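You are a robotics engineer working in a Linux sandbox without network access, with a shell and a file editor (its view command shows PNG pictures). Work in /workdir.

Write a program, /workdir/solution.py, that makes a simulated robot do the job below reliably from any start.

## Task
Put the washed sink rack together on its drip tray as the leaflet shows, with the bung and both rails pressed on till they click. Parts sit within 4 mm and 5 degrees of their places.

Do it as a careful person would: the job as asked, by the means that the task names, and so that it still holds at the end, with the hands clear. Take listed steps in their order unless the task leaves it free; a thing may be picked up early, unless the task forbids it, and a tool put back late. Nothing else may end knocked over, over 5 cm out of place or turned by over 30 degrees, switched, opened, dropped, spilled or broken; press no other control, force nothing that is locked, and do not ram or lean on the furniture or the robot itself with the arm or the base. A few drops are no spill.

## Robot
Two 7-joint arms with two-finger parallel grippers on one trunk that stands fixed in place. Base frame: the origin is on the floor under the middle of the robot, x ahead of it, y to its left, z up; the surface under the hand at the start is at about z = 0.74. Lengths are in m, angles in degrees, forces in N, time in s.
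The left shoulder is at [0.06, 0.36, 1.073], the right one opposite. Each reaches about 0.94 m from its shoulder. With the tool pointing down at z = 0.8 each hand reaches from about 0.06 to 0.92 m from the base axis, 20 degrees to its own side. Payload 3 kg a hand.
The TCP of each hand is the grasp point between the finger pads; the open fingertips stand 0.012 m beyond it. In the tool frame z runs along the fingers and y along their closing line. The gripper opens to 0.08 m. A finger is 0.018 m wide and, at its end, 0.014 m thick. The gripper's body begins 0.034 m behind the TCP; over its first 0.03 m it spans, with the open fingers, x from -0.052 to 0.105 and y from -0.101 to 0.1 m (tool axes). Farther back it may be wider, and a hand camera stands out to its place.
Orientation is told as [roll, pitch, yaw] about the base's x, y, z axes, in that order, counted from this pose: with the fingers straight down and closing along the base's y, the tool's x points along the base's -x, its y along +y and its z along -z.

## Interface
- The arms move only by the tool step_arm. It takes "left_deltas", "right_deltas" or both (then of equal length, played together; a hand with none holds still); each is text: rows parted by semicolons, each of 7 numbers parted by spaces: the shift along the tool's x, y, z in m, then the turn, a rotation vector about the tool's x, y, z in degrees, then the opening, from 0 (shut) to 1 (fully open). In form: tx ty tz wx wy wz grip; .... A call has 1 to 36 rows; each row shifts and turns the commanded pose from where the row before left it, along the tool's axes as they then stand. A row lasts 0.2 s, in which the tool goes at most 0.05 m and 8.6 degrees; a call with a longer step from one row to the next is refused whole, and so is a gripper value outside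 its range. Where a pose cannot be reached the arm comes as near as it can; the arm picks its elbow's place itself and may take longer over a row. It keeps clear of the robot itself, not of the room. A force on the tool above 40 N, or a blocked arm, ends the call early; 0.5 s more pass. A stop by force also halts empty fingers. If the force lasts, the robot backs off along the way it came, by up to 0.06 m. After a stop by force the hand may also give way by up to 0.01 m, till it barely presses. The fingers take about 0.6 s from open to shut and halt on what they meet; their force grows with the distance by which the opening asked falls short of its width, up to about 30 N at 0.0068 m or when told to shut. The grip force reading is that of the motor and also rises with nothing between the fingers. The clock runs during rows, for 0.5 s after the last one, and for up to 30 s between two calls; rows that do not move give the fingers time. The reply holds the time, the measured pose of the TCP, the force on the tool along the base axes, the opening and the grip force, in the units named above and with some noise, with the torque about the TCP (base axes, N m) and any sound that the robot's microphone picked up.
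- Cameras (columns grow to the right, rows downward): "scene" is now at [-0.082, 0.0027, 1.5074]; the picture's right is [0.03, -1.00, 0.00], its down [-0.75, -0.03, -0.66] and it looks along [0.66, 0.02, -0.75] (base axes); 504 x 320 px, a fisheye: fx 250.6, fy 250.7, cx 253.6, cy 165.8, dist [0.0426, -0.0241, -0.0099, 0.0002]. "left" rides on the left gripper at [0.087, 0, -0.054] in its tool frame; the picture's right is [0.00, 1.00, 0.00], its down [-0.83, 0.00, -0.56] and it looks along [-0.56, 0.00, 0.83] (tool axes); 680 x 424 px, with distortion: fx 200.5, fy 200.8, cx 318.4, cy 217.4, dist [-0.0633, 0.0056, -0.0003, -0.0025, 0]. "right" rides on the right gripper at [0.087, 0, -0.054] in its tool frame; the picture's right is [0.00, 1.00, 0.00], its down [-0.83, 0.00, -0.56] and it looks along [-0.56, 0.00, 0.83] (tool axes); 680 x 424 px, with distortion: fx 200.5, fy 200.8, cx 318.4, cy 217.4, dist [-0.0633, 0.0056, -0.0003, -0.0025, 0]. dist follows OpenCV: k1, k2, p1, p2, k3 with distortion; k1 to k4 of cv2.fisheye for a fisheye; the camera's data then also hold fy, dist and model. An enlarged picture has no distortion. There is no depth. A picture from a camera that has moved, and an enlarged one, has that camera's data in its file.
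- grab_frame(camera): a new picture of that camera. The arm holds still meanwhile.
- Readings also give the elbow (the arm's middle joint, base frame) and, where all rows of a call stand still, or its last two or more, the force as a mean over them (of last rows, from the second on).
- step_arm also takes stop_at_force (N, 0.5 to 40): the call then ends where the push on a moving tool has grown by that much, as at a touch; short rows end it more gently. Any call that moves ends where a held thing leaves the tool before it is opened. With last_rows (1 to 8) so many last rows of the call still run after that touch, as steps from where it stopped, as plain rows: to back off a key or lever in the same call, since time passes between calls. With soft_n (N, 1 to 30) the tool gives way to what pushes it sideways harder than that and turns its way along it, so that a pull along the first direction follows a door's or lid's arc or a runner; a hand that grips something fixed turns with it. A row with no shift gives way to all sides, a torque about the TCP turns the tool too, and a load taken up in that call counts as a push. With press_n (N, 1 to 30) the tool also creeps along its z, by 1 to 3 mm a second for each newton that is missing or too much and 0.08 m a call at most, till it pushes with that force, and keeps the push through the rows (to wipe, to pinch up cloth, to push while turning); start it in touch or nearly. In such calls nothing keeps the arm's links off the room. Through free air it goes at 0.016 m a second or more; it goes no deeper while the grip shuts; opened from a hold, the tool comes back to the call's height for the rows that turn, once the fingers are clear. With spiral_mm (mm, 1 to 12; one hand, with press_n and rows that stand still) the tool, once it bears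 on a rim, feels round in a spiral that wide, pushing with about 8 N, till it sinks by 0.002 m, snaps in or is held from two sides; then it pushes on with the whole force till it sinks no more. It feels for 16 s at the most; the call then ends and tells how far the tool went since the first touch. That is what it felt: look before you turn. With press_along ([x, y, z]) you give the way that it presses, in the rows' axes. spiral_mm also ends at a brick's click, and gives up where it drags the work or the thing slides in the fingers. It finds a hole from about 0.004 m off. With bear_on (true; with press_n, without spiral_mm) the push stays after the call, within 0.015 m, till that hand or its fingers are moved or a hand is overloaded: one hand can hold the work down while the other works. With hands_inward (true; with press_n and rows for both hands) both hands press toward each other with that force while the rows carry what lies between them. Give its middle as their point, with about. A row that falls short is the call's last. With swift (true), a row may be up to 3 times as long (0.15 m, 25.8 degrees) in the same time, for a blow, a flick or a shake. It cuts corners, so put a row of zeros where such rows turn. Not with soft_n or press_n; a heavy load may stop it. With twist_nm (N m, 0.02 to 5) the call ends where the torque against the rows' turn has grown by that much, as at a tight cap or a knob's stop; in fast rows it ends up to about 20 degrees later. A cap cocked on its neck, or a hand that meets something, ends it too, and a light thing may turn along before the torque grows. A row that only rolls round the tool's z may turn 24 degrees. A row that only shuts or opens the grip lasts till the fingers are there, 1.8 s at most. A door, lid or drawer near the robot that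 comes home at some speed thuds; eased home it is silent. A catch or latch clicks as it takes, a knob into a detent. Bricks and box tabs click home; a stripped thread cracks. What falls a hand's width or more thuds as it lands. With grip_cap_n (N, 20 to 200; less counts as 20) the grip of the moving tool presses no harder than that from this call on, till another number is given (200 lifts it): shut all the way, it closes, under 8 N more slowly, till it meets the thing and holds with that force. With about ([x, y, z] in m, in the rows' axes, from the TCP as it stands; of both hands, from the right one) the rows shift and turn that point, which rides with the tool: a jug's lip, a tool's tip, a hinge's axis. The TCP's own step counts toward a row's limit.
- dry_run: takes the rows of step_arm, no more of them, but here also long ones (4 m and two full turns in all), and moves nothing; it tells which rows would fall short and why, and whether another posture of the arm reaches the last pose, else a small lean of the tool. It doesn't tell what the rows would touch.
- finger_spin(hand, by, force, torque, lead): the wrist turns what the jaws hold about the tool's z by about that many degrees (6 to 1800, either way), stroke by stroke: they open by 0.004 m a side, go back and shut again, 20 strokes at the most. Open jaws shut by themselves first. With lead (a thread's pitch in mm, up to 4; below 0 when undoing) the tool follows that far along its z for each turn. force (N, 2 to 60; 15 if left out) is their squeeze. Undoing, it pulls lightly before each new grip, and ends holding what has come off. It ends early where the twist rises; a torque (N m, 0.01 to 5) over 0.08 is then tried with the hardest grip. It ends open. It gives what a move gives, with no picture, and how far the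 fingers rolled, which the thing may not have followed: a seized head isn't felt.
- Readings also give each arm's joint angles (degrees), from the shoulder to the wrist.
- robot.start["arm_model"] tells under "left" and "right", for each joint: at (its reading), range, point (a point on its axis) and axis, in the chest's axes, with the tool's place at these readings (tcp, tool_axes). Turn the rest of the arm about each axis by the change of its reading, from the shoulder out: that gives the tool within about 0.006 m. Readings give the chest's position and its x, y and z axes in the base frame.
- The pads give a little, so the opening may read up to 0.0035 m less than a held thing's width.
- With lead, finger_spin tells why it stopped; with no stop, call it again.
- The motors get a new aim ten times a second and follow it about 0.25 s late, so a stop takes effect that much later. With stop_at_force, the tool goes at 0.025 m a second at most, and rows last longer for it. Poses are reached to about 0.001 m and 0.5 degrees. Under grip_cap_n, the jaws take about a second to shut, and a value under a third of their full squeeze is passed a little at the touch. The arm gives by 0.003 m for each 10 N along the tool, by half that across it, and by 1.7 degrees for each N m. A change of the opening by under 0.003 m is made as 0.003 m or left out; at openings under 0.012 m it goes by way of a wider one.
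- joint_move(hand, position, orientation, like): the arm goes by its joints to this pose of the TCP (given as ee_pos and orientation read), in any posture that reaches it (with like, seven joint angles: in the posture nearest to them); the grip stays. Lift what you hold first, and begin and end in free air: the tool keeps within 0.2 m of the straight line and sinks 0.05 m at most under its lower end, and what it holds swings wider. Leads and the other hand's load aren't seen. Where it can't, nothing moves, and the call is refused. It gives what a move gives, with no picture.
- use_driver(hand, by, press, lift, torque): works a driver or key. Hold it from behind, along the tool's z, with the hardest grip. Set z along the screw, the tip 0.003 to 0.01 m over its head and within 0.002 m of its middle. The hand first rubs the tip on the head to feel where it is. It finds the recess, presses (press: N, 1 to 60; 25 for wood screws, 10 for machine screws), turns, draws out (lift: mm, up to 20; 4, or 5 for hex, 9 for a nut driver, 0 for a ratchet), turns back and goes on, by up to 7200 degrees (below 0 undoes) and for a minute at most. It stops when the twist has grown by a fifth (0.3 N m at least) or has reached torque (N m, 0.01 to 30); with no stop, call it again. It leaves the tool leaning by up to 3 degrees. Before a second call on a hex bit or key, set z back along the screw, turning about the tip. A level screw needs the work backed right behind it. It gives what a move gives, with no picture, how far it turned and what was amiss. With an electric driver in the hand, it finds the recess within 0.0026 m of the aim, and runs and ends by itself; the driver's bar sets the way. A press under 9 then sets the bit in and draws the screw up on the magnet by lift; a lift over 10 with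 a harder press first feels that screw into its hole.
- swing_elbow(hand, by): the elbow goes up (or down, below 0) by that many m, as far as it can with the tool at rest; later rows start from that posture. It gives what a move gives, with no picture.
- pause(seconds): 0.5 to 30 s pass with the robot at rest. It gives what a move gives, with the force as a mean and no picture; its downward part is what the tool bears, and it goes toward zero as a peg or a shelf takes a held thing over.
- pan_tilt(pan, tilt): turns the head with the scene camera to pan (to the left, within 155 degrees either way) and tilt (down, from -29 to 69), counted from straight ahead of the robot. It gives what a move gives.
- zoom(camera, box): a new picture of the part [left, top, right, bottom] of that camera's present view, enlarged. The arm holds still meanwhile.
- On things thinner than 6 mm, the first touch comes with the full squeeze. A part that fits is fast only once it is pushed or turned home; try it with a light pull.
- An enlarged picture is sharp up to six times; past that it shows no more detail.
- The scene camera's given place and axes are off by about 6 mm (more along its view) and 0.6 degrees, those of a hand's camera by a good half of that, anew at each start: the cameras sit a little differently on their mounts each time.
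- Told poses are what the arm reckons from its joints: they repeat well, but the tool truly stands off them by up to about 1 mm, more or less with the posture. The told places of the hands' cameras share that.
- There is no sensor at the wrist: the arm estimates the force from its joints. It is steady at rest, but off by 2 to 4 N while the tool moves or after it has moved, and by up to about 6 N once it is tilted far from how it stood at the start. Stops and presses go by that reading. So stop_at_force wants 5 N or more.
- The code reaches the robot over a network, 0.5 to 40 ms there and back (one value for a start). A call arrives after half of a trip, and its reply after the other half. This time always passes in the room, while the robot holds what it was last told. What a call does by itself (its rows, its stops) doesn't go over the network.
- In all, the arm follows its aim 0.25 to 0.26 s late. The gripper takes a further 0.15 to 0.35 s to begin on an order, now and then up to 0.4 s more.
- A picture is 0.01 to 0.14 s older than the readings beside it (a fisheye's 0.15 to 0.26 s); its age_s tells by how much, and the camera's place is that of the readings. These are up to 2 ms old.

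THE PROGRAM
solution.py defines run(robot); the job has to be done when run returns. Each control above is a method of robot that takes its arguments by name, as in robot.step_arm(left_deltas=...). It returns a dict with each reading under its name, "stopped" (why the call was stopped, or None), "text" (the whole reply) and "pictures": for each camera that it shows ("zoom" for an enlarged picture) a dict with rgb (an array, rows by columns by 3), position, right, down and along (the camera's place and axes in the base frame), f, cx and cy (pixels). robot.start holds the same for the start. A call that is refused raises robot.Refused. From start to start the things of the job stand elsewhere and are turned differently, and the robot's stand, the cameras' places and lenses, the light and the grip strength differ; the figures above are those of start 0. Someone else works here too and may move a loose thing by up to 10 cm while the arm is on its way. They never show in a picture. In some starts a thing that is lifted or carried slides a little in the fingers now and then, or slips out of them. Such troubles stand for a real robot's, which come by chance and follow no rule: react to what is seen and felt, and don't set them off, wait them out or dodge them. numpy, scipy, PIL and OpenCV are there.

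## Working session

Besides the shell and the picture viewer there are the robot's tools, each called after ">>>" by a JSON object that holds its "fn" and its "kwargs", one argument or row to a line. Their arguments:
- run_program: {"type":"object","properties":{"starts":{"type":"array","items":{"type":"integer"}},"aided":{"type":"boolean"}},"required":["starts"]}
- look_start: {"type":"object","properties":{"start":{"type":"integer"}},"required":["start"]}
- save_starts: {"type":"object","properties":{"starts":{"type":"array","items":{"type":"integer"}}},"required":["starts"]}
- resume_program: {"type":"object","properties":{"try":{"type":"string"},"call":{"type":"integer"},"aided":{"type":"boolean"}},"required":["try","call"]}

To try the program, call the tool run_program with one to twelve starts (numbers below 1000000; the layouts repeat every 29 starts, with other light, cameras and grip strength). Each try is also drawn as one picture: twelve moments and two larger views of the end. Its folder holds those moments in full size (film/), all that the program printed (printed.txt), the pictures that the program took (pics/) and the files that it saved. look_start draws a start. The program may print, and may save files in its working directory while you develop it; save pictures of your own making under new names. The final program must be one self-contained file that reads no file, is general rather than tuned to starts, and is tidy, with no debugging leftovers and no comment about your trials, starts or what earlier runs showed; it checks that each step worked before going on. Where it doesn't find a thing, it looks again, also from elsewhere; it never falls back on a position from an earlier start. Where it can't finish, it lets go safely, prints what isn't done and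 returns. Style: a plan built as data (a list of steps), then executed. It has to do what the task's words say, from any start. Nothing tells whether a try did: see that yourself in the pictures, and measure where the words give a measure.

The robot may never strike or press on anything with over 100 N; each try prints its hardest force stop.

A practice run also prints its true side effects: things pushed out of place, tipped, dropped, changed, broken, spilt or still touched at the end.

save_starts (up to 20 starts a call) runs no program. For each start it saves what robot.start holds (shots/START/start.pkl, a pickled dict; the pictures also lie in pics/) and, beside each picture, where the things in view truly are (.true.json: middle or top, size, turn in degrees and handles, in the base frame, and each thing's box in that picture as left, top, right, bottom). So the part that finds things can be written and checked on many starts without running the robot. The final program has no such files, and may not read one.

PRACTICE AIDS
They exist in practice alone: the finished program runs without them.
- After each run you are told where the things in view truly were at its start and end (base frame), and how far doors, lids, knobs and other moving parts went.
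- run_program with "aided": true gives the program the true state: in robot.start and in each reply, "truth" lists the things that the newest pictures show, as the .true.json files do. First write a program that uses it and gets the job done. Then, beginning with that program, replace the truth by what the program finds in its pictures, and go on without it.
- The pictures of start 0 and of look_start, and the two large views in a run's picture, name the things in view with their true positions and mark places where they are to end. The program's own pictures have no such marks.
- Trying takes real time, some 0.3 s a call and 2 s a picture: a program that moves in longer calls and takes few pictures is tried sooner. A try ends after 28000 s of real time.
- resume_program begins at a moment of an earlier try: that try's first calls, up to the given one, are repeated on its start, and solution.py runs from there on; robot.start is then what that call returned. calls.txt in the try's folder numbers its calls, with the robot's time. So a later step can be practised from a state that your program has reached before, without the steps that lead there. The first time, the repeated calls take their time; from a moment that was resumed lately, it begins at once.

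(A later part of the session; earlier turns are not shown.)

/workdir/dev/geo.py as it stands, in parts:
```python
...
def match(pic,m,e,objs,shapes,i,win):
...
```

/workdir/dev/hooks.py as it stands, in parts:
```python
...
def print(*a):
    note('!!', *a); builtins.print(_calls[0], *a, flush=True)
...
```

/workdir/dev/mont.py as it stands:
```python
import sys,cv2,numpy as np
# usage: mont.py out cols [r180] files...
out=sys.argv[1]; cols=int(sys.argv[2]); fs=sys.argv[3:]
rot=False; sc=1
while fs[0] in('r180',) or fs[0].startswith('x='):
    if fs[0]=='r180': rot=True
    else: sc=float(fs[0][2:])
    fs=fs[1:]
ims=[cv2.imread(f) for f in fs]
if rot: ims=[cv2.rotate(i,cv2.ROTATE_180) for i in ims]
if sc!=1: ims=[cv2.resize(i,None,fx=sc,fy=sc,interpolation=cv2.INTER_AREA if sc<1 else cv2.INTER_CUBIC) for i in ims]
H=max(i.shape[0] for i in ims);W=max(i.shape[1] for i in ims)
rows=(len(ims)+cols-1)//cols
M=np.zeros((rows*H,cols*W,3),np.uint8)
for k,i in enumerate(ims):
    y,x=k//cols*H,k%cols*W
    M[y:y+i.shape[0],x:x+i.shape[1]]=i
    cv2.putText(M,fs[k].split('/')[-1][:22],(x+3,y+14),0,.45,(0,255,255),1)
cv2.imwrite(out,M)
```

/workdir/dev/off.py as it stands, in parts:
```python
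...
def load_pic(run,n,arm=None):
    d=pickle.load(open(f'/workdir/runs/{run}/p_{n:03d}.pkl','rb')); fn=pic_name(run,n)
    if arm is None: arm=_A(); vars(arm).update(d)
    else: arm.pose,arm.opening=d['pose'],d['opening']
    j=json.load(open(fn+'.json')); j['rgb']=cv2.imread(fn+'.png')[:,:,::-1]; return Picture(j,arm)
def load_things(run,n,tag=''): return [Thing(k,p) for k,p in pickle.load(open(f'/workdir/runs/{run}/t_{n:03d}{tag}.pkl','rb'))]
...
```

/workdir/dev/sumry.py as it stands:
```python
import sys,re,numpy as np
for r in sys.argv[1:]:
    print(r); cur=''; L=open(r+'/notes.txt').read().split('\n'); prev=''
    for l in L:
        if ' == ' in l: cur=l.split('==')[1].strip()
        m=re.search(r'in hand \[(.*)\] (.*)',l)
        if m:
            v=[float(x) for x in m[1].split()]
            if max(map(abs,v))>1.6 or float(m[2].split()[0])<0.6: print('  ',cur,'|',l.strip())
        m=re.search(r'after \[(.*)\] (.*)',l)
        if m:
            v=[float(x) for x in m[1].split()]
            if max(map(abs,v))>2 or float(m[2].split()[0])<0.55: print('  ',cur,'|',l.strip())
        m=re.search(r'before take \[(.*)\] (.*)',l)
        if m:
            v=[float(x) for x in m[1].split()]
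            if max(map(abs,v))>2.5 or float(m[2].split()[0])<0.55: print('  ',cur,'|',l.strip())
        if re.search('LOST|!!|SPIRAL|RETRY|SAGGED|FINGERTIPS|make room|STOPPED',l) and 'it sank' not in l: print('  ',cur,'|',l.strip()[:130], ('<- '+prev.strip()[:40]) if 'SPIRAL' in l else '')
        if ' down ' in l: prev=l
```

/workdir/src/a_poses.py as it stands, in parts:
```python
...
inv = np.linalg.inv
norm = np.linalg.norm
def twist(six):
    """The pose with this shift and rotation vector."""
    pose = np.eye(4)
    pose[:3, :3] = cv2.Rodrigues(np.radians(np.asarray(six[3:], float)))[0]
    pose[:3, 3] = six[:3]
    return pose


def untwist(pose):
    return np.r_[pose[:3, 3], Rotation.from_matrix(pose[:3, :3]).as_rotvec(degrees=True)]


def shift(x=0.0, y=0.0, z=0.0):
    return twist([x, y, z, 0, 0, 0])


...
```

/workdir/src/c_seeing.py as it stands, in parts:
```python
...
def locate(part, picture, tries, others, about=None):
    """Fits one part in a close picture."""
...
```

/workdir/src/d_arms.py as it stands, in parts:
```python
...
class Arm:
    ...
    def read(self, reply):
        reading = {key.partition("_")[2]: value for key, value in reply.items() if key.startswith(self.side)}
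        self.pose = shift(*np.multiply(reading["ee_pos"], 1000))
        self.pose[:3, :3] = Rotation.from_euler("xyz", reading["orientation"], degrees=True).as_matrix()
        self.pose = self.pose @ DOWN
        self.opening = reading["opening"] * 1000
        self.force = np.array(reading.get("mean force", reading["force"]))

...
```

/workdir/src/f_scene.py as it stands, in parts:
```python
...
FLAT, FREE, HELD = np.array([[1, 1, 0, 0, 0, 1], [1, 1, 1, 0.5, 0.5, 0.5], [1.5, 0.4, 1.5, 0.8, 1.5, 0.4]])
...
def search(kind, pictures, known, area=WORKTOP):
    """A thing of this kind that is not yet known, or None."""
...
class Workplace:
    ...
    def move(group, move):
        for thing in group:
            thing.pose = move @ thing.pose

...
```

>>> {"fn": "run_program", "kwargs": {
  "starts": [5,15,16,17,18,19]
}}

```text
start 5: the program ran to its end; ended at 849 s after 403 calls; force stops 1, the hardest at 40 N; side effects: none; picture: runs/025_start5/film.png
truly, at the start (base frame, m): rack end middle [0.8, -0.13, 0.77], turned -100.0 degrees; rack end middle [0.783, -0.192, 0.77], turned 87.0 degrees; rack rod middle [0.709, 0.51, 0.759], turned 160.0 degrees; rack rod middle [0.739, 0.499, 0.759], turned 160.0 degrees; rack rod middle [0.769, 0.488, 0.759], turned 160.0 degrees; rack rod middle [0.799, 0.477, 0.759], turned 160.0 degrees; rack rod middle [0.829, 0.466, 0.759], turned 160.0 degrees; rack rod middle [0.859, 0.455, 0.759], turned 160.0 degrees; rack rod middle [0.889, 0.444, 0.759], turned 160.0 degrees; plate hoop middle [0.828, -0.284, 0.778], turned -110.0 degrees; plate hoop middle [0.815, -0.321, 0.778], turned -110.0 degrees; chopstick holder middle [0.647, -0.266, 0.785], turned -91.0 degrees; cross divider middle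 [0.648, -0.361, 0.792], turned -73.0 degrees; drain bung middle [0.613, -0.189, 0.752], turned -98.0 degrees; clamp rail middle [0.541, 0.132, 0.747], turned 2.0 degrees; clamp rail middle [0.6, -0.041, 0.747], turned 2.0 degrees
truly, at the end (base frame, m): rack end middle [0.774, 0.018, 0.774], turned -90.0 degrees; rack end middle [0.772, 0.248, 0.774], turned 90.0 degrees; rack rod middle [0.851, 0.133, 0.788], turned 1.0 degrees; rack rod middle [0.826, 0.133, 0.788], turned 1.0 degrees; rack rod middle [0.8, 0.132, 0.788], turned 0.0 degrees; rack rod middle [0.773, 0.132, 0.788], turned 0.0 degrees; rack rod middle [0.748, 0.132, 0.788], turned 0.0 degrees; rack rod middle [0.721, 0.132, 0.788], turned 0.0 degrees; rack rod middle [0.695, 0.132, 0.788], turned 0.0 degrees; plate hoop middle [0.774, 0.018, 0.828], turned -90.0 degrees; plate hoop middle [0.772, 0.248, 0.828], turned 90.0 degrees; chopstick holder middle [0.82, -0.039, 0.789], turned -90.0 degrees; cross divider middle [0.821, -0.038, 0.8], turned -90.0 degrees; drain bung middle [0.714, -0.039, 0.76], turned 33.0 degrees; clamp rail middle [0.774, 0.018, 0.801], turned -90.0 degrees; clamp rail middle [0.772, 0.248, 0.801], turned 90.0 degrees
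403 real 851 placed 16

start 15: the program ran to its end; ended at 830 s after 404 calls; force stops 0; side effects: none; picture: runs/025_start15/film.png
truly, at the start (base frame, m): rack end middle [0.78, -0.136, 0.77], turned -89.0 degrees; rack end middle [0.827, -0.183, 0.77], turned 90.0 degrees; rack rod middle [0.702, 0.488, 0.759], turned 160.0 degrees; rack rod middle [0.732, 0.477, 0.759], turned 160.0 degrees; rack rod middle [0.762, 0.467, 0.759], turned 160.0 degrees; rack rod middle [0.792, 0.456, 0.759], turned 160.0 degrees; rack rod middle [0.822, 0.445, 0.759], turned 160.0 degrees; rack rod middle [0.852, 0.434, 0.759], turned 160.0 degrees; rack rod middle [0.883, 0.424, 0.759], turned 160.0 degrees; plate hoop middle [0.881, -0.295, 0.778], turned -83.0 degrees; plate hoop middle [0.886, -0.335, 0.778], turned -83.0 degrees; chopstick holder middle [0.661, -0.238, 0.785], turned -82.0 degrees; cross divider middle [0.705, -0.323, 0.792], turned -93.0 degrees; drain bung middle [0.569, -0.186, 0.752], turned -83.0 degrees; clamp rail middle [0.571, 0.222, 0.747], turned 10.0 degrees; clamp rail middle [0.597, -0.017, 0.747], turned 22.0 degrees
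truly, at the end (base frame, m): rack end middle [0.776, 0.019, 0.774], turned -90.0 degrees; rack end middle [0.774, 0.25, 0.774], turned 91.0 degrees; rack rod middle [0.852, 0.134, 0.788], turned 1.0 degrees; rack rod middle [0.827, 0.134, 0.788], turned 1.0 degrees; rack rod middle [0.801, 0.133, 0.788], turned 0.0 degrees; rack rod middle [0.775, 0.133, 0.788], turned 1.0 degrees; rack rod middle [0.749, 0.133, 0.788], turned 0.0 degrees; rack rod middle [0.723, 0.133, 0.788], turned 0.0 degrees; rack rod middle [0.696, 0.133, 0.788], turned 0.0 degrees; plate hoop middle [0.774, 0.25, 0.828], turned -89.0 degrees; plate hoop middle [0.776, 0.02, 0.828], turned -89.0 degrees; chopstick holder middle [0.821, -0.038, 0.789], turned -90.0 degrees; cross divider middle [0.821, -0.038, 0.8], turned -89.0 degrees; drain bung middle [0.717, -0.038, 0.76], turned -102.0 degrees; clamp rail middle [0.774, 0.25, 0.801], turned 91.0 degrees; clamp rail middle [0.776, 0.019, 0.801], turned -89.0 degrees
404 real 860 placed 16

start 16: the program ran to its end; ended at 829 s after 404 calls; force stops 0; side effects: none; picture: runs/025_start16/film.png
truly, at the start (base frame, m): rack end middle [0.769, -0.109, 0.77], turned -88.0 degrees; rack end middle [0.859, -0.192, 0.77], turned 89.0 degrees; rack rod middle [0.672, 0.428, 0.759], turned 178.0 degrees; rack rod middle [0.704, 0.426, 0.759], turned 178.0 degrees; rack rod middle [0.736, 0.425, 0.759], turned 178.0 degrees; rack rod middle [0.768, 0.424, 0.759], turned 178.0 degrees; rack rod middle [0.8, 0.423, 0.759], turned 178.0 degrees; rack rod middle [0.832, 0.422, 0.759], turned 178.0 degrees; rack rod middle [0.864, 0.421, 0.759], turned 178.0 degrees; plate hoop middle [0.873, -0.285, 0.778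], turned -89.0 degrees; plate hoop middle [0.874, -0.325, 0.778], turned -89.0 degrees; chopstick holder middle [0.608, -0.248, 0.785], turned -70.0 degrees; cross divider middle [0.708, -0.355, 0.792], turned -110.0 degrees; drain bung middle [0.701, -0.189, 0.752], turned -88.0 degrees; clamp rail middle [0.571, 0.218, 0.747], turned -12.0 degrees; clamp rail middle [0.583, -0.033, 0.747], turned 14.0 degrees
truly, at the end (base frame, m): rack end middle [0.775, 0.019, 0.774], turned -90.0 degrees; rack end middle [0.774, 0.249, 0.774], turned 90.0 degrees; rack rod middle [0.852, 0.133, 0.788], turned 1.0 degrees; rack rod middle [0.827, 0.134, 0.788], turned 0.0 degrees; rack rod middle [0.801, 0.133, 0.788], turned 0.0 degrees; rack rod middle [0.775, 0.133, 0.788], turned 1.0 degrees; rack rod middle [0.749, 0.133, 0.788], turned 0.0 degrees; rack rod middle [0.723, 0.133, 0.788], turned 0.0 degrees; rack rod middle [0.696, 0.133, 0.788], turned 0.0 degrees; plate hoop middle [0.776, 0.019, 0.828], turned -90.0 degrees; plate hoop middle [0.773, 0.249, 0.828], turned -90.0 degrees; chopstick holder middle [0.82, -0.038, 0.789], turned -90.0 degrees; cross divider middle [0.821, -0.039, 0.8], turned 91.0 degrees; drain bung middle [0.715, -0.038, 0.76], turned 12.0 degrees; clamp rail middle [0.774, 0.249, 0.801], turned 90.0 degrees; clamp rail middle [0.775, 0.019, 0.801], turned -90.0 degrees
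404 real 845 placed 16

start 17: the program ran to its end; ended at 822 s after 399 calls; force stops 0; side effects: none; picture: runs/025_start17/film.png
truly, at the start (base frame, m): rack end middle [0.781, -0.128, 0.77], turned -88.0 degrees; rack end middle [0.764, -0.178, 0.77], turned 94.0 degrees; rack rod middle [0.619, 0.476, 0.759], turned 180.0 degrees; rack rod middle [0.651, 0.476, 0.759], turned 180.0 degrees; rack rod middle [0.683, 0.475, 0.759], turned 180.0 degrees; rack rod middle [0.715, 0.475, 0.759], turned 180.0 degrees; rack rod middle [0.747, 0.475, 0.759], turned 180.0 degrees; rack rod middle [0.779, 0.475, 0.759], turned 180.0 degrees; rack rod middle [0.811, 0.474, 0.759], turned 180.0 degrees; plate hoop middle [0.891, -0.284, 0.778], turned -73.0 degrees; plate hoop middle [0.902, -0.323, 0.778], turned -73.0 degrees; chopstick holder middle [0.643, -0.259, 0.785], turned -106.0 degrees; cross divider middle [0.734, -0.286, 0.792], turned -82.0 degrees; drain bung middle [0.604, -0.15, 0.752], turned -98.0 degrees; clamp rail middle [0.613, 0.227, 0.747], turned 9.0 degrees; clamp rail middle [0.606, -0.006, 0.747], turned -15.0 degrees
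truly, at the end (base frame, m): rack end middle [0.774, 0.02, 0.774], turned -90.0 degrees; rack end middle [0.773, 0.25, 0.774], turned 90.0 degrees; rack rod middle [0.851, 0.134, 0.788], turned 0.0 degrees; rack rod middle [0.825, 0.135, 0.788], turned 0.0 degrees; rack rod middle [0.8, 0.134, 0.788], turned 0.0 degrees; rack rod middle [0.774, 0.134, 0.788], turned 0.0 degrees; rack rod middle [0.748, 0.134, 0.788], turned 0.0 degrees; rack rod middle [0.722, 0.134, 0.788], turned 0.0 degrees; rack rod middle [0.696, 0.136, 0.788], turned 0.0 degrees; plate hoop middle [0.773, 0.25, 0.828], turned -89.0 degrees; plate hoop middle [0.774, 0.02, 0.828], turned -90.0 degrees; chopstick holder middle [0.82, -0.037, 0.789], turned -90.0 degrees; cross divider middle [0.82, -0.037, 0.8], turned -90.0 degrees; drain bung middle [0.714, -0.037, 0.759], turned 22.0 degrees; clamp rail middle [0.774, 0.02, 0.801], turned -90.0 degrees; clamp rail middle [0.773, 0.25, 0.801], turned 90.0 degrees
399 real 871 placed 16

start 18: the program ran to its end; ended at 820 s after 401 calls; force stops 0; side effects: none; picture: runs/025_start18/film.png
truly, at the start (base frame, m): rack end middle [0.747, -0.12, 0.77], turned -84.0 degrees; rack end middle [0.757, -0.191, 0.77], turned 93.0 degrees; rack rod middle [0.641, 0.493, 0.759], turned 162.0 degrees; rack rod middle [0.671, 0.483, 0.759], turned 162.0 degrees; rack rod middle [0.701, 0.473, 0.759], turned 162.0 degrees; rack rod middle [0.732, 0.463, 0.759], turned 162.0 degrees; rack rod middle [0.762, 0.453, 0.759], turned 162.0 degrees; rack rod middle [0.792, 0.443, 0.759], turned 162.0 degrees; rack rod middle [0.823, 0.433, 0.759], turned 162.0 degrees; plate hoop middle [0.895, -0.269, 0.778], turned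 -84.0 degrees; plate hoop middle [0.9, -0.309, 0.778], turned -84.0 degrees; chopstick holder middle [0.771, -0.258, 0.785], turned -77.0 degrees; cross divider middle [0.638, -0.323, 0.792], turned -86.0 degrees; drain bung middle [0.574, -0.184, 0.752], turned -85.0 degrees; clamp rail middle [0.567, 0.219, 0.747], turned -9.0 degrees; clamp rail middle [0.587, -0.045, 0.747], turned -14.0 degrees
truly, at the end (base frame, m): rack end middle [0.774, 0.017, 0.774], turned -89.0 degrees; rack end middle [0.772, 0.247, 0.774], turned 91.0 degrees; rack rod middle [0.851, 0.132, 0.788], turned 1.0 degrees; rack rod middle [0.826, 0.132, 0.788], turned 1.0 degrees; rack rod middle [0.799, 0.132, 0.788], turned 1.0 degrees; rack rod middle [0.773, 0.132, 0.788], turned 1.0 degrees; rack rod middle [0.747, 0.131, 0.788], turned 1.0 degrees; rack rod middle [0.721, 0.132, 0.788], turned -180.0 degrees; rack rod middle [0.696, 0.131, 0.788], turned 0.0 degrees; plate hoop middle [0.772, 0.247, 0.828], turned -89.0 degrees; plate hoop middle [0.774, 0.018, 0.828], turned -89.0 degrees; chopstick holder middle [0.821, -0.039, 0.789], turned -89.0 degrees; cross divider middle [0.821, -0.039, 0.8], turned -89.0 degrees; drain bung middle [0.715, -0.04, 0.759], turned -44.0 degrees; clamp rail middle [0.774, 0.017, 0.801], turned -89.0 degrees; clamp rail middle [0.772, 0.247, 0.801], turned 91.0 degrees
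401 real 870 placed 16

start 19: the program ran to its end; ended at 825 s after 399 calls; force stops 1, the hardest at 40 N; side effects: none; picture: runs/025_start19/film.png
truly, at the start (base frame, m): rack end middle [0.763, -0.141, 0.77], turned -86.0 degrees; rack end middle [0.785, -0.186, 0.77], turned 90.0 degrees; rack rod middle [0.718, 0.445, 0.759], turned -171.0 degrees; rack rod middle [0.75, 0.45, 0.759], turned -171.0 degrees; rack rod middle [0.781, 0.455, 0.759], turned -171.0 degrees; rack rod middle [0.813, 0.46, 0.759], turned -171.0 degrees; rack rod middle [0.844, 0.464, 0.759], turned -171.0 degrees; rack rod middle [0.876, 0.469, 0.759], turned -171.0 degrees; rack rod middle [0.908, 0.474, 0.759], turned -171.0 degrees; plate hoop middle [0.858, -0.256, 0.778], turned -111.0 degrees; plate hoop middle [0.844, -0.293, 0.778], turned -111.0 degrees; chopstick holder middle [0.59, -0.269, 0.785], turned -110.0 degrees; cross divider middle [0.734, -0.294, 0.792], turned -101.0 degrees; drain bung middle [0.582, -0.191, 0.752], turned -71.0 degrees; clamp rail middle [0.603, 0.205, 0.747], turned -16.0 degrees; clamp rail middle [0.572, -0.041, 0.747], turned 12.0 degrees
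truly, at the end (base frame, m): rack end middle [0.776, 0.251, 0.774], turned 90.0 degrees; rack end middle [0.774, 0.021, 0.774], turned -90.0 degrees; rack rod middle [0.852, 0.135, 0.788], turned 0.0 degrees; rack rod middle [0.827, 0.135, 0.788], turned 0.0 degrees; rack rod middle [0.801, 0.135, 0.788], turned 0.0 degrees; rack rod middle [0.775, 0.135, 0.788], turned 0.0 degrees; rack rod middle [0.749, 0.135, 0.788], turned 0.0 degrees; rack rod middle [0.722, 0.135, 0.788], turned 0.0 degrees; rack rod middle [0.697, 0.136, 0.788], turned 180.0 degrees; plate hoop middle [0.773, 0.021, 0.828], turned -90.0 degrees; plate hoop middle [0.776, 0.251, 0.828], turned -90.0 degrees; chopstick holder middle [0.819, -0.037, 0.789], turned -90.0 degrees; cross divider middle [0.819, -0.036, 0.8], turned 89.0 degrees; drain bung middle [0.714, -0.036, 0.76], turned -20.0 degrees; clamp rail middle [0.774, 0.021, 0.801], turned -90.0 degrees; clamp rail middle [0.776, 0.251, 0.801], turned 90.0 degrees
399 real 861 placed 16
```

```bash
cd /workdir; python3 dev/sumry.py runs/025_*; cp -r src old/src_run025; grep -h "pressed" runs/02[45]*/notes.txt | awk '{print}' | sed 's/^[0-9]* //' | tr '\n' ';'; grep -h "passed its limit" -B1 runs/025*/replies.txt | grep step_arm
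```

```text
runs/025_start15
   right rail | 282 RETRY 
   divider | 404 !! real 860 placed 16 
runs/025_start16
   divider | 404 !! real 845 placed 16 
runs/025_start17
   rod 7 | 239 in hand [ 1.1  0.3  7.6 -1.1  1.8 -0.3] 0.92 103
   divider | 399 !! real 871 placed 16 
runs/025_start18
   rod 4 | 178 in hand [ 1.1  0.2  7.2 -0.9  2.1  0.3] 0.74 85
   rod 6 | 219 in hand [ 1.4  0.6  6.9 -2.4  0.8 -0.2] 0.87 85
   rod 7 | 232 before take [ 1.9  0.6  0.1 -0.   0.  -0.2] 0.53 172
   divider | 401 !! real 870 placed 16 
runs/025_start19
   divider | 399 !! real 861 placed 16 
runs/025_start5
   left hoop | 313 LOST divider [ 646.6 -361.4  740. ] 
   divider | 403 !! real 851 placed 16 
pressed [ 1.1 -0.  -0.1] 1;pressed [ 1.7  0.3 -0.4] 1;pressed [ 1.2 -0.5  0.6] 1;pressed [ 1.2  0.6 -0.2] 1;pressed [ 1.2 -0.2 -0.2] 1;pressed [ 1.6 -0.4  0.3] 1;pressed [ 1.2 -0.2  0.4] 1;pressed [ 0.2 -0.3  0.2] 1;pressed [ 1.  -0.9  0.1] 1;pressed [ 0.8  0.6 -0.4] 1;pressed [ 0.8  0.1 -0.1] 1;pressed [ 1.2 -0.5  0.5] 1;pressed [1.1 1.1 0.4] 1;pressed [ 1.2 -0.2 -0.6] 1;pressed [ 1.1 -0.4  0.2] 1;pressed [ 0.6  0.3 -0.3] 1;pressed [ 0.9 -1.5  1. ] 1;pressed [1.4 0.2 0.2] 1;pressed [ 1.6  0.4 -0.1] 1;pressed [1.  0.1 0.2] 1;pressed [ 2.3 -0.6  1.6] 0;pressed [ 1.2 -0.7  0.8] 1;pressed [ 0.4  0.4 -0.4] 1;pressed [ 1.  -0.2  0.3] 1;pressed [ 1.4 -0.6  0.4] 1;pressed [ 0.6  0.6 -0.3] 1;pressed [1.2 0.3 0.1] 1;pressed [ 1.1 -1.1 -0.6] 1;pressed [ 1.5  0.7 -0.4] 1;pressed [ 1.  -0.3  0.1] 1;pressed [ 1.9 -0.8  0.3] 1;pressed [-0.  -0.6  0.4] 1;pressed [ 1.2 -0.2  0.3] 1;pressed [ 2.  -0.6 -0.3] 1;pressed [0.3 0.2 0.4] 1;pressed [ 1.1 -0.   0.6] 1;pressed [ 1.2 -0.2  0.7] 1;40 step_arm {'left_deltas': '29 rows', 'stop_at_force': 28}
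39 step_arm {'right_deltas': '29 rows', 'stop_at_force': 28}
```

View /workdir/runs/025_start19/film.png

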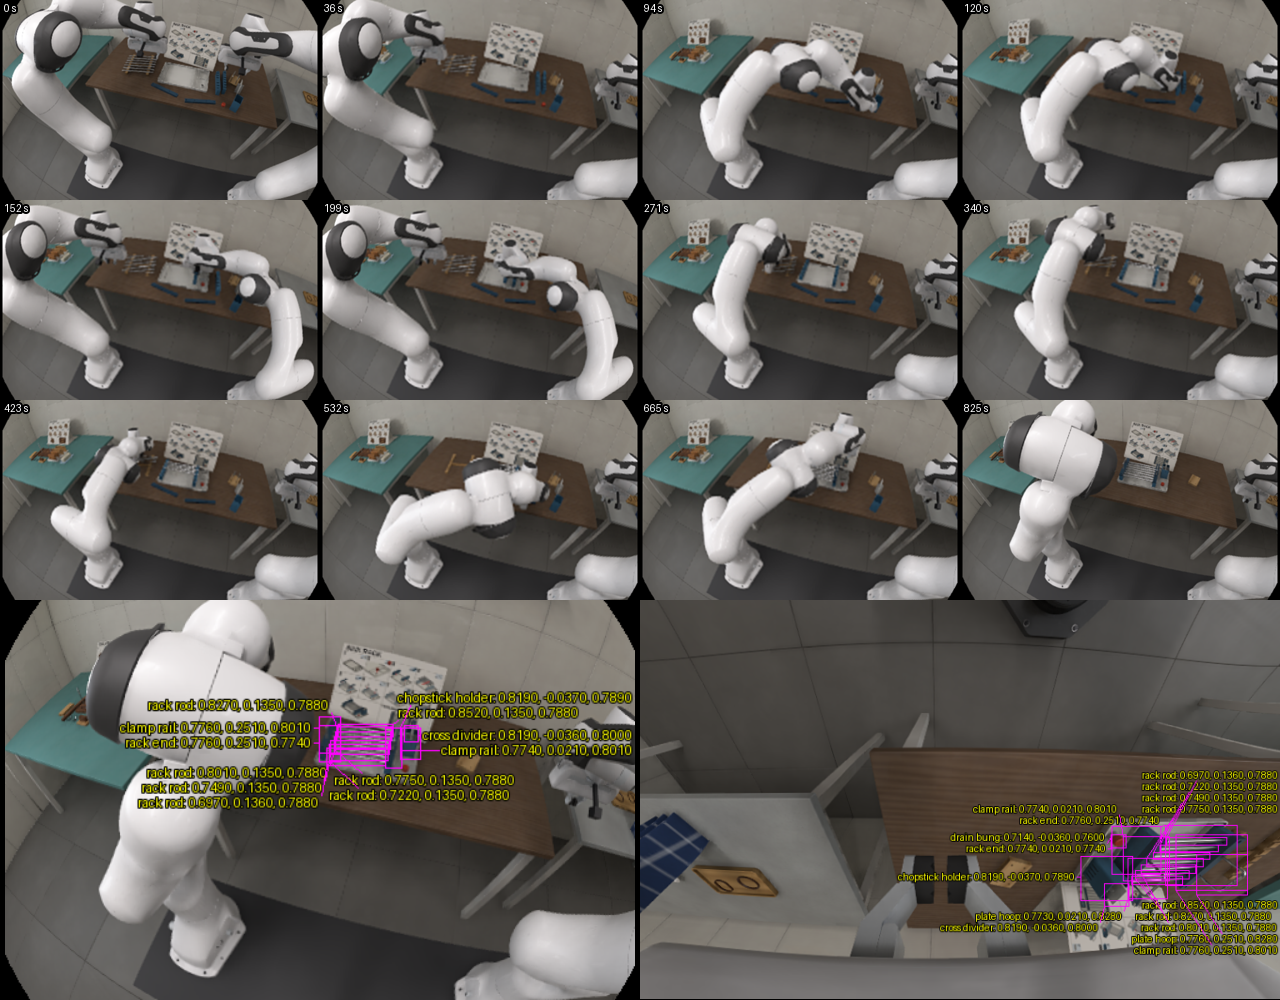

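```bash
cd /workdir && for r in runs/02[0245]_start*; do python3 - $r <<'EOF'
import sys,re
r=sys.argv[1]; take=''
for l in open(r+'/notes.txt'):
    if re.match(r'\d+ take',l): take=l.strip()
    m=re.search(r'in hand \[(.*)\] (.*)',l)
    if m and '024_start5' not in r:
        v=[float(x) for x in m[1].split()]
        if v[2]>2.5: print(r[5:],take,'|',l.strip())
    if 'left the tool' in l and 'STOPPED' in l or 'not in the fingers' in l or 'SAGGED' in l and '024_start5' not in r: print(r[5:],take,'|',l.strip()[:60])
EOF
done; grep -h "take rod" runs/025_start18/notes.txt; sed -n '/== rod 1/,/== rod 2/p' runs/022_start3/notes.txt | grep -v "sees\|offer"; awk '$1>=110 && $1<=116' runs/022_start3/track.txt
```

```text
020_start2 71 take end left 0.1 [ 0.  0. 42.] [ 0.1  0.  -0.   0. ] [ 0.1  0.  -0.   0. ] | 83 in hand [ 0.5  0.2 15.2 -0.2 -0.2  0.1] 0.96 186
020_start3 139 take rod left 2.2 [-30.   0.   6.] [-95.8  -0.    0.    0. ] [-89.3   0.4 -32.    0. ] | 147 STOPPED stopped in row 6 (left hand): the held thing lef
022_start3 103 take rod left 0.8 [-30.   0.   0.] [-95.9  -0.    0.    0. ] [-90.2  -0.1 -16.    0. ] | 114 STOPPED stopped in row 7 (left hand): the held thing lef
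022_start5 315 take hoop right 0.9 [-0.  -0.7 61.1] [-20.2   9.4  -3.5   0. ] [-3.9 10.  -0.7  0. ] | 329 in hand [-0.9  0.1  3.5 -6.4  0.2  0.1] 0.59 95
022_start5 315 take hoop right 0.9 [-0.  -0.7 61.1] [-20.2   9.4  -3.5   0. ] [-3.9 10.  -0.7  0. ] | 361 STOPPED stopped in row 2 (right hand): the held thing le
022_start5 315 take hoop right 0.9 [-0.  -0.7 61.1] [-20.2   9.4  -3.5   0. ] [-3.9 10.  -0.7  0. ] | 362 !! left hoop: the hoop is not in the fingers
024_start13 65 take end left 4.9 [-13.4   0.2  45. ] [-177.8   -3.7   -8.2    0. ] [ 0.1 -0.   8.   0. ] | 78 STOPPED stopped in row 36 (left hand): the held thing lef
025_start17 228 take rod left 1.9 [-30.   0.   4.] [-90.6  -0.    0.    0. ] [-89.9   0.1 -40.    0. ] | 239 in hand [ 1.1  0.3  7.6 -1.1  1.8 -0.3] 0.92 103
025_start18 167 take rod left 2.3 [-30.   0.   8.] [-108.4   -0.     0.     0. ] [-90.   0. -32.   0.] | 178 in hand [ 1.1  0.2  7.2 -0.9  2.1  0.3] 0.74 85
025_start18 207 take rod left 2.1 [-30.   0.   4.] [-108.6   -0.     0.     0. ] [-89.8   0.1 -40.    0. ] | 219 in hand [ 1.4  0.6  6.9 -2.4  0.8 -0.2] 0.87 85
105 take rod left 0.8 [-30.   0.   0.] [-108.3   -0.     0.     0. ] [-89.8   0.1 -16.    0. ]
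127 take rod left 2.2 [-30.   0.   6.] [-108.3   -0.     0.     0. ] [-89.7   0.2 -40.    0. ]
147 take rod left 2.1 [-30.   0.   4.] [-108.4   -0.     0.     0. ] [-89.9   0.  -40.    0. ]
167 take rod left 2.3 [-30.   0.   8.] [-108.4   -0.     0.     0. ] [-90.   0. -32.   0.]
187 take rod left 2.2 [-30.   0.   4.] [-108.4   -0.     0.     0. ] [-89.7   0.2 -40.    0. ]
207 take rod left 2.1 [-30.   0.   4.] [-108.6   -0.     0.     0. ] [-89.8   0.1 -40.    0. ]
227 take rod left 1.8 [30. -0.  4.] [71.4 -0.   0.   0. ] [-89.7   0.2 -40.    0. ]
103 == rod 1
103 take rod left 0.8 [-30.   0.   0.] [-95.9  -0.    0.    0. ] [-90.2  -0.1 -16.    0. ]
109 before take [ 0.2  0.8 -0.   0.   0.   0.2] 0.62 171
112 gripped 8.8 [-0.  -0.6  0.7 -0.   0.2  0.1] [-0.6  0.2  2.1]
114 STOPPED stopped in row 7 (left hand): the held thing left the tool; the commanded pose is now the measured one
114 !! rod 1: the left arm was stopped: stopped in row 7 (left hand): the held thing left the tool; the commanded pose is now the measured one
116 LOST rod [704.5 399.8 759. ]
120 take rod left 2.5 [-30.    2.8   5.3] [ 81.4  -3.9 -27.7   0. ] [-90.2  -0.  -12.    0. ]
125 before take [-1.9  1.8 -0.7 -0.  -0.  -0.4] 0.58 163
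128 gripped 8.8 [ 0.1 -0.5  0.2  0.  -0.  -0.1] [-1.8 -0.7  2.1]
131 in hand [-0.1  0.2  0.  -0.1 -0.   0. ] 0.76 84
131 rack [0.6 0.9 0.9] 0.37 [776.2 100.4] 0.66 221
131 base [-0.1 -0.   0.1] 0.0 0.83 102
136 down [0.2 0.3 6.5] [-1.6 -0.2  1.8]
137 down [0.4 0.2 6.4] [-1.2 -0.2  1.2]
138 in hand [ 0.3 -0.1 -0.   0.   0.1 -0.1] 0.77 84
138 SPIRAL
139 STOPPED stopped in row 2 (left hand): it sank and bears again, or is held from two sides; the commanded pose is now the measured one
140 down [ 1.8 -4.5 -0.7] [-1.5 -0.2  3.2]
144 rack [0.9 2.  1.1] 0.78 [777.6 101.3] 0.68 229
144 after [ 0.2  0.1  0.1  0.   0.  -0. ] 0.74 145
144 == rod 2
110 left [  0.7  -0.3 -25. ] [-0.2  0.   0. ] [ 0.2 -0.  -0.1] 16.8 [-0.5  0.1  1. ] {} False
111 left [ -0.  -0. -25.] [-0.5  0.  -0.6] [ 0.2 -0.  -0.1] 16.8 [-0.6  0.2  2.1] {'stop_at_force': 12} False
112 left [0. 0. 0.] [-0.6  0.  -0.7] [ 0.2 -0.  -0.1] 8.8 [-0.6  0.2  2.1] {} False
113 left [ 0.  0. 20.] [-0.5 -0.1 -0.4] [ 0.2 -0.  -0.1] 8.8 [0.4 0.1 1.4] {} False
114 left [ 163.5 -297.6   40.6] [-145.2  265.5    6.9] [ 0.6 14.3 -5.1] 0.0 [-0.3  0.9 -0.2] {} True
115 left [0. 0. 0.] [-0.3  0.1 -0.1] [-0.1 -0.1 -0.1] 14.0 [0.3 0.8 0.8] {} False
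116 left [-0.9  0.  30. ] [-0.1 -0.4 -0.1] [-0.1 -0.1 -0.1] 14.0 [-0.1  0.3  0.6] {} False
```

```bash
cd /workdir && grep -v sees runs/025_start18/notes.txt | awk '($1>=172 && $1<=187)||($1>=212 && $1<=227)'; grep -v sees runs/025_start17/notes.txt | awk '$1>=235 && $1<=248';  python3 dev/mont.py /tmp/m.jpg 2 runs/025_start18/o_178.jpg runs/025_start18/o_219.jpg runs/025_start17/o_239.jpg runs/025_start18/o_198.jpg
```

```text
172   slide [ 0.1  0.2 -0. ]
172 before take [-0.8 -0.2  0.1  0.  -0.   0.1] 0.67 163
175 gripped 9.0 [ 0.9  0.9 -0.6  0.2  0.4  0.4] [ 0.3 -0.7  0.1]
178   slide [ 0.  -4.  -0.1]
178 in hand [ 1.1  0.2  7.2 -0.9  2.1  0.3] 0.74 85
178 rack [0.1 0.1 0.4] 0.05 [772.6  99.1] 0.76 369
178 base [-0.1 -0.1  0.2] -0.01 0.88 215
183 down [ 1.5 -0.6 -1.8] [ 1.3 -1.3 -0.2]
187 rack [-0.6 -0.   0.3] 0.19 [772.1  99. ] 0.83 337
187 after [ 0.   0.3  0.   0.   0.  -0. ] 0.69 155
187 == rod 5
187 take rod left 2.2 [-30.   0.   4.] [-108.4   -0.     0.     0. ] [-89.7   0.2 -40.    0. ]
212   slide [ 0.1  0.2 -0. ]
212 before take [-1.3  0.6  0.1 -0.  -0.  -0.3] 0.7 165
216 gripped 9.0 [-0.2  0.4 -0.4 -0.1  0.1 -0.1] [ 0.3 -2.   0.6]
219   slide [ 0. -3. -0.]
219 in hand [ 1.4  0.6  6.9 -2.4  0.8 -0.2] 0.87 85
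219 rack [ 0.  -0.3  0.2] -0.01 [771.9  98.5] 0.77 417
219 base [-0.1 -0.1  0. ] -0.03 0.87 266
223 down [1.9 0.2 2.2] [ 2.6 -2.2  4.4]
227 rack [-0.4  0.   0.1] 0.14 [771.6  98.7] 0.82 392
227 after [ 0.5 -0.3  0.4 -0.  -0.   0. ] 0.75 156
227 == rod 7
227 take rod left 1.8 [30. -0.  4.] [71.4 -0.   0.   0. ] [-89.7   0.2 -40.    0. ]
236 gripped 8.8 [ 0.2 -0.3  0.4  0.  -0.1  0. ] [-1.8  0.5  1.2]
239   slide [ 0.1 -3.8 -0.1]
239 in hand [ 1.1  0.3  7.6 -1.1  1.8 -0.3] 0.92 103
239 rack [-0.2 -0.1  0.5] 0.02 [774.2 100.3] 0.74 475
239 base [ 0.1 -0.2  0. ] -0.01 0.82 329
244 down [1.  0.6 6.6] [ 2.9 -1.7  0. ]
245 down [1.6 0.1 1.2] [ 3.4 -0.1  4.7]
```

View /tmp/m.jpg

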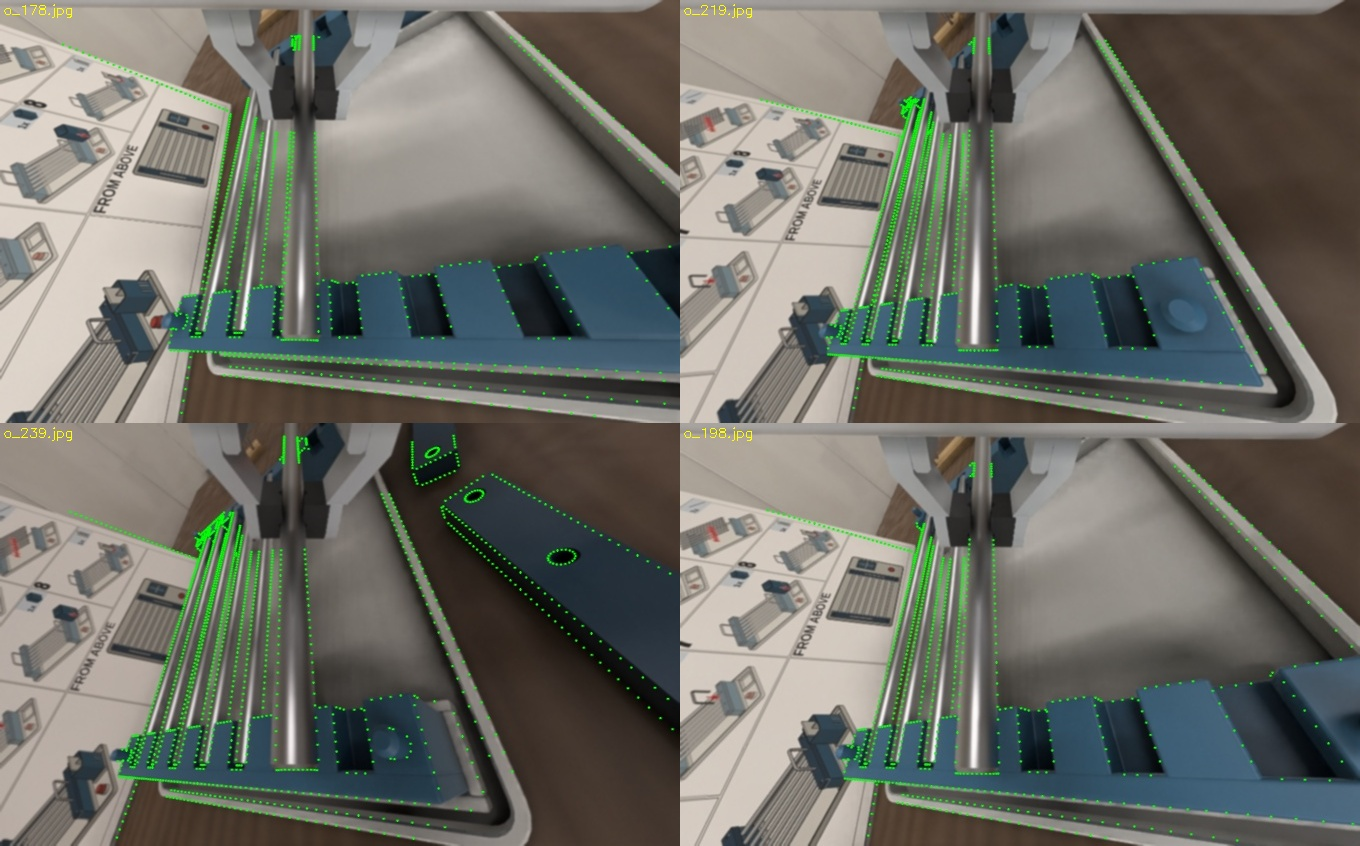

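```bash
cd /workdir && cat > dev/t_hand.py <<'EOF'
exec(open('/workdir/dev/off.py').read())
import re
def note(*a): pass
KIND=sys.argv[1]
for run in sys.argv[2:]:
    out=[]
    for l in open(f'/workdir/runs/{run}/notes.txt'):
        m=re.match(r'\d+ take (\w+)',l)
        if m: kind=m[1]; first=True
        m=re.match(r'(\d+) in hand \[(.*)\]',l)
        if m and kind==KIND and first:
            first=False; n=int(m[1]); v=np.array([float(x) for x in m[2].split()]); pic=load_pic(run,n); T=load_things(run,n)
            part=min([t for t in T if t.kind==KIND],key=lambda t:norm(t.cloud-pic.tool[:3,3],axis=1).min())
            part.pose=pic.tool@inv(twist(v))@inv(pic.tool)@part.pose
            sp=np.array([1.5,.4,.5,.8,.5,.4]) if KIND=='rod' else HELD
            a=locate(part,pic,[(np.eye(4),sp)],T,pic.tool)
            b=locate(part,pic,[(shift(*3*pic.tool[:3,2]),HELD*(3,1,1,1,3,1))] if KIND=='rod' else [(shift(*7.5*pic.tool[:3,2]),HELD*(3,1,2.5,3,3,1))],T,pic.tool)
            u=lambda f:untwist(inv(pic.tool)@f.move@pic.tool).round(1)
            out.append((b.support-a.support,n,u(a),a.support,u(b),b.support))
    print(run,'near min sup %.2f'%min(o[3] for o in out),'max |near|',np.abs([o[2] for o in out]).max(0))
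    o=max(out,key=lambda o:o[0]); print('    %.2f'%o[0],o[1],o[2],'%.2f'%o[3],o[4],'%.2f'%o[5],flush=True)
EOF
python3 dev/t_hand.py rod 025_start{5,15,16,17,18,19} 024_start1{0,1,2,3,4};python3 dev/t_hand.py hoop 025_start{5,15,16,17,18,19} 024_start1{0,1,2,3,4}
```

```text
025_start5 near min sup 0.70 max |near| [1.5 0.5 0.  0.2 0.  0.3]
    0.01 234 [ 0.5  0.1 -0.  -0.   0.   0.1] 0.81 [ 0.6  0.2  2.9 -0.1  0.8  0.1] 0.82
025_start15 near min sup 0.74 max |near| [1.4 0.1 0.  0.  0.  0.1]
    0.01 214 [ 0.9  0.1 -0.  -0.   0.   0. ] 0.83 [ 0.9  0.2  3.  -0.1  0.8 -0.1] 0.84
025_start16 near min sup 0.84 max |near| [1.3 0.2 0.  0.1 0.  0.2]
    0.03 175 [ 0.9  0.2 -0.  -0.1  0.   0.1] 0.86 [ 1.1  0.3  3.  -0.2  1.3 -0. ] 0.90
025_start17 near min sup 0.72 max |near| [1.6 0.3 0.  0.2 0.  0.2]
    0.05 179 [ 0.8  0.2  0.  -0.1  0.   0.2] 0.79 [ 0.8  0.4  3.1 -0.3  1.  -0. ] 0.84
025_start18 near min sup 0.72 max |near| [1.5 0.4 0.  0.2 0.  0.2]
    0.03 219 [ 1.2  0.3 -0.  -0.1  0.   0.2] 0.74 [ 1.2  0.3  3.  -0.1  1.3  0.3] 0.77
025_start19 near min sup 0.79 max |near| [1.1 0.4 0.  0.2 0.  0.4]
    0.02 159 [ 1.   0.3  0.  -0.1 -0.   0.2] 0.79 [ 1.   0.4  3.2 -0.2  1.6 -0.1] 0.81
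024_start10 near min sup 0.76 max |near| [0.8 0.5 0.1 0.2 0.1 0.1]
    0.02 201 [ 0.5  0.4 -0.  -0.1  0.   0.1] 0.79 [ 0.6  0.5  2.6 -0.2  1.4  0. ] 0.81
024_start11 near min sup 0.73 max |near| [1.3 0.3 0.  0.2 0.  0.3]
    -0.00 243 [ 1.2  0.3 -0.  -0.1  0.   0.1] 0.82 [ 1.2  0.4  3.  -0.3  1.3 -0. ] 0.82
024_start12 near min sup 0.72 max |near| [1.6 0.2 0.  0.1 0.  0.1]
    0.07 154 [ 0.4 -0.1  0.   0.   0.   0.1] 0.72 [ 0.3  0.3  2.7 -0.2  0.3  0. ] 0.79
024_start13 near min sup 0.71 max |near| [1.3 0.3 0.  0.2 0.  0.2]
    0.02 237 [ 0.1  0.3 -0.  -0.2  0.   0.1] 0.71 [ 0.   0.3  3.  -0.2  1.3  0. ] 0.73
024_start14 near min sup 0.79 max |near| [0.9 0.3 0.  0.2 0.  0.2]
    0.01 197 [ 0.5  0.3 -0.  -0.2  0.   0.1] 0.79 [ 0.5  0.4  2.9 -0.3  1.7 -0. ] 0.80
025_start5 near min sup 0.72 max |near| [0.8 0.1 0.3 0.3 0.6 0.1]
    -0.19 352 [ 0.3 -0.1 -0.2 -0.  -0.   0.1] 0.83 [ 0.8 -0.   6.2  0.3 -4.2 -0.1] 0.65
025_start15 near min sup 0.84 max |near| [0.4 0.  0.1 0.5 0.2 0.1]
    -0.22 310 [-0.  -0.  -0.  -0.1 -0.   0. ] 0.85 [-2.5 -0.1  7.4 -0.2 -0.6 -0.1] 0.63
025_start16 near min sup 0.79 max |near| [1.  0.1 0.7 0.9 1.2 0.1]
    -0.09 328 [-1.   0.1 -0.7 -0.2 -1.2  0. ] 0.79 [-1.8  0.1  7.5 -0.3 -1.  -0. ] 0.70
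025_start17 near min sup 0.81 max |near| [0.3 0.1 0.2 0.5 0.2 0.1]
    -0.20 347 [ 0.3  0.  -0.1  0.1 -0.2  0.1] 0.81 [-2.2  0.   7.5 -0.  -0.3  0. ] 0.61
025_start18 near min sup 0.77 max |near| [0.8 0.3 0.2 0.4 0.6 0.1]
    -0.13 326 [0.8 0.3 0.2 0.3 0.6 0.1] 0.83 [-0.4  0.1  7.2  0.1 -1.   0.1] 0.71
025_start19 near min sup 0.74 max |near| [0.3 0.3 0.1 0.3 0.3 0.1]
    -0.08 305 [ 0.3  0.2  0.1  0.3  0.3 -0.1] 0.79 [-1.2  0.   7.2  0.1 -1.1  0. ] 0.71
024_start10 near min sup 0.74 max |near| [0.5 0.2 0.3 0.6 0.2 0.1]
    -0.07 330 [-0.1  0.2 -0.3  0.6  0.  -0. ] 0.74 [-0.9  0.   6.9  0.3 -2.5  0. ] 0.67
024_start11 near min sup 0.72 max |near| [0.3 0.3 0.1 0.2 0.3 0.1]
    -0.07 358 [ 0.3  0.1  0.1 -0.2  0.3  0. ] 0.72 [-2.9  0.2  6.6 -0.7 -2.6  0. ] 0.65
024_start12 near min sup 0.69 max |near| [0.5 0.3 0.4 0.3 0.3 0.4]
    -0.09 341 [ 0.5 -0.2  0.4 -0.3  0.3 -0.1] 0.69 [-0.2 -0.1  7.8 -0.9 -2.6 -0.1] 0.60
024_start13 near min sup 0.80 max |near| [0.2 0.3 0.1 0.8 0.1 0.2]
    -0.17 324 [-0.2  0.3 -0.1 -0.2 -0.1  0.1] 0.80 [-1.8  0.1  7.  -0.4 -1.5  0.1] 0.63
024_start14 near min sup 0.76 max |near| [0.6 0.1 0.4 0.9 0.8 0.3]
    -0.15 382 [ 0.   0.1  0.1 -0.9  0.4 -0.2] 0.88 [-1.6  0.1  7.6 -1.2  1.7 -0.2] 0.74
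```

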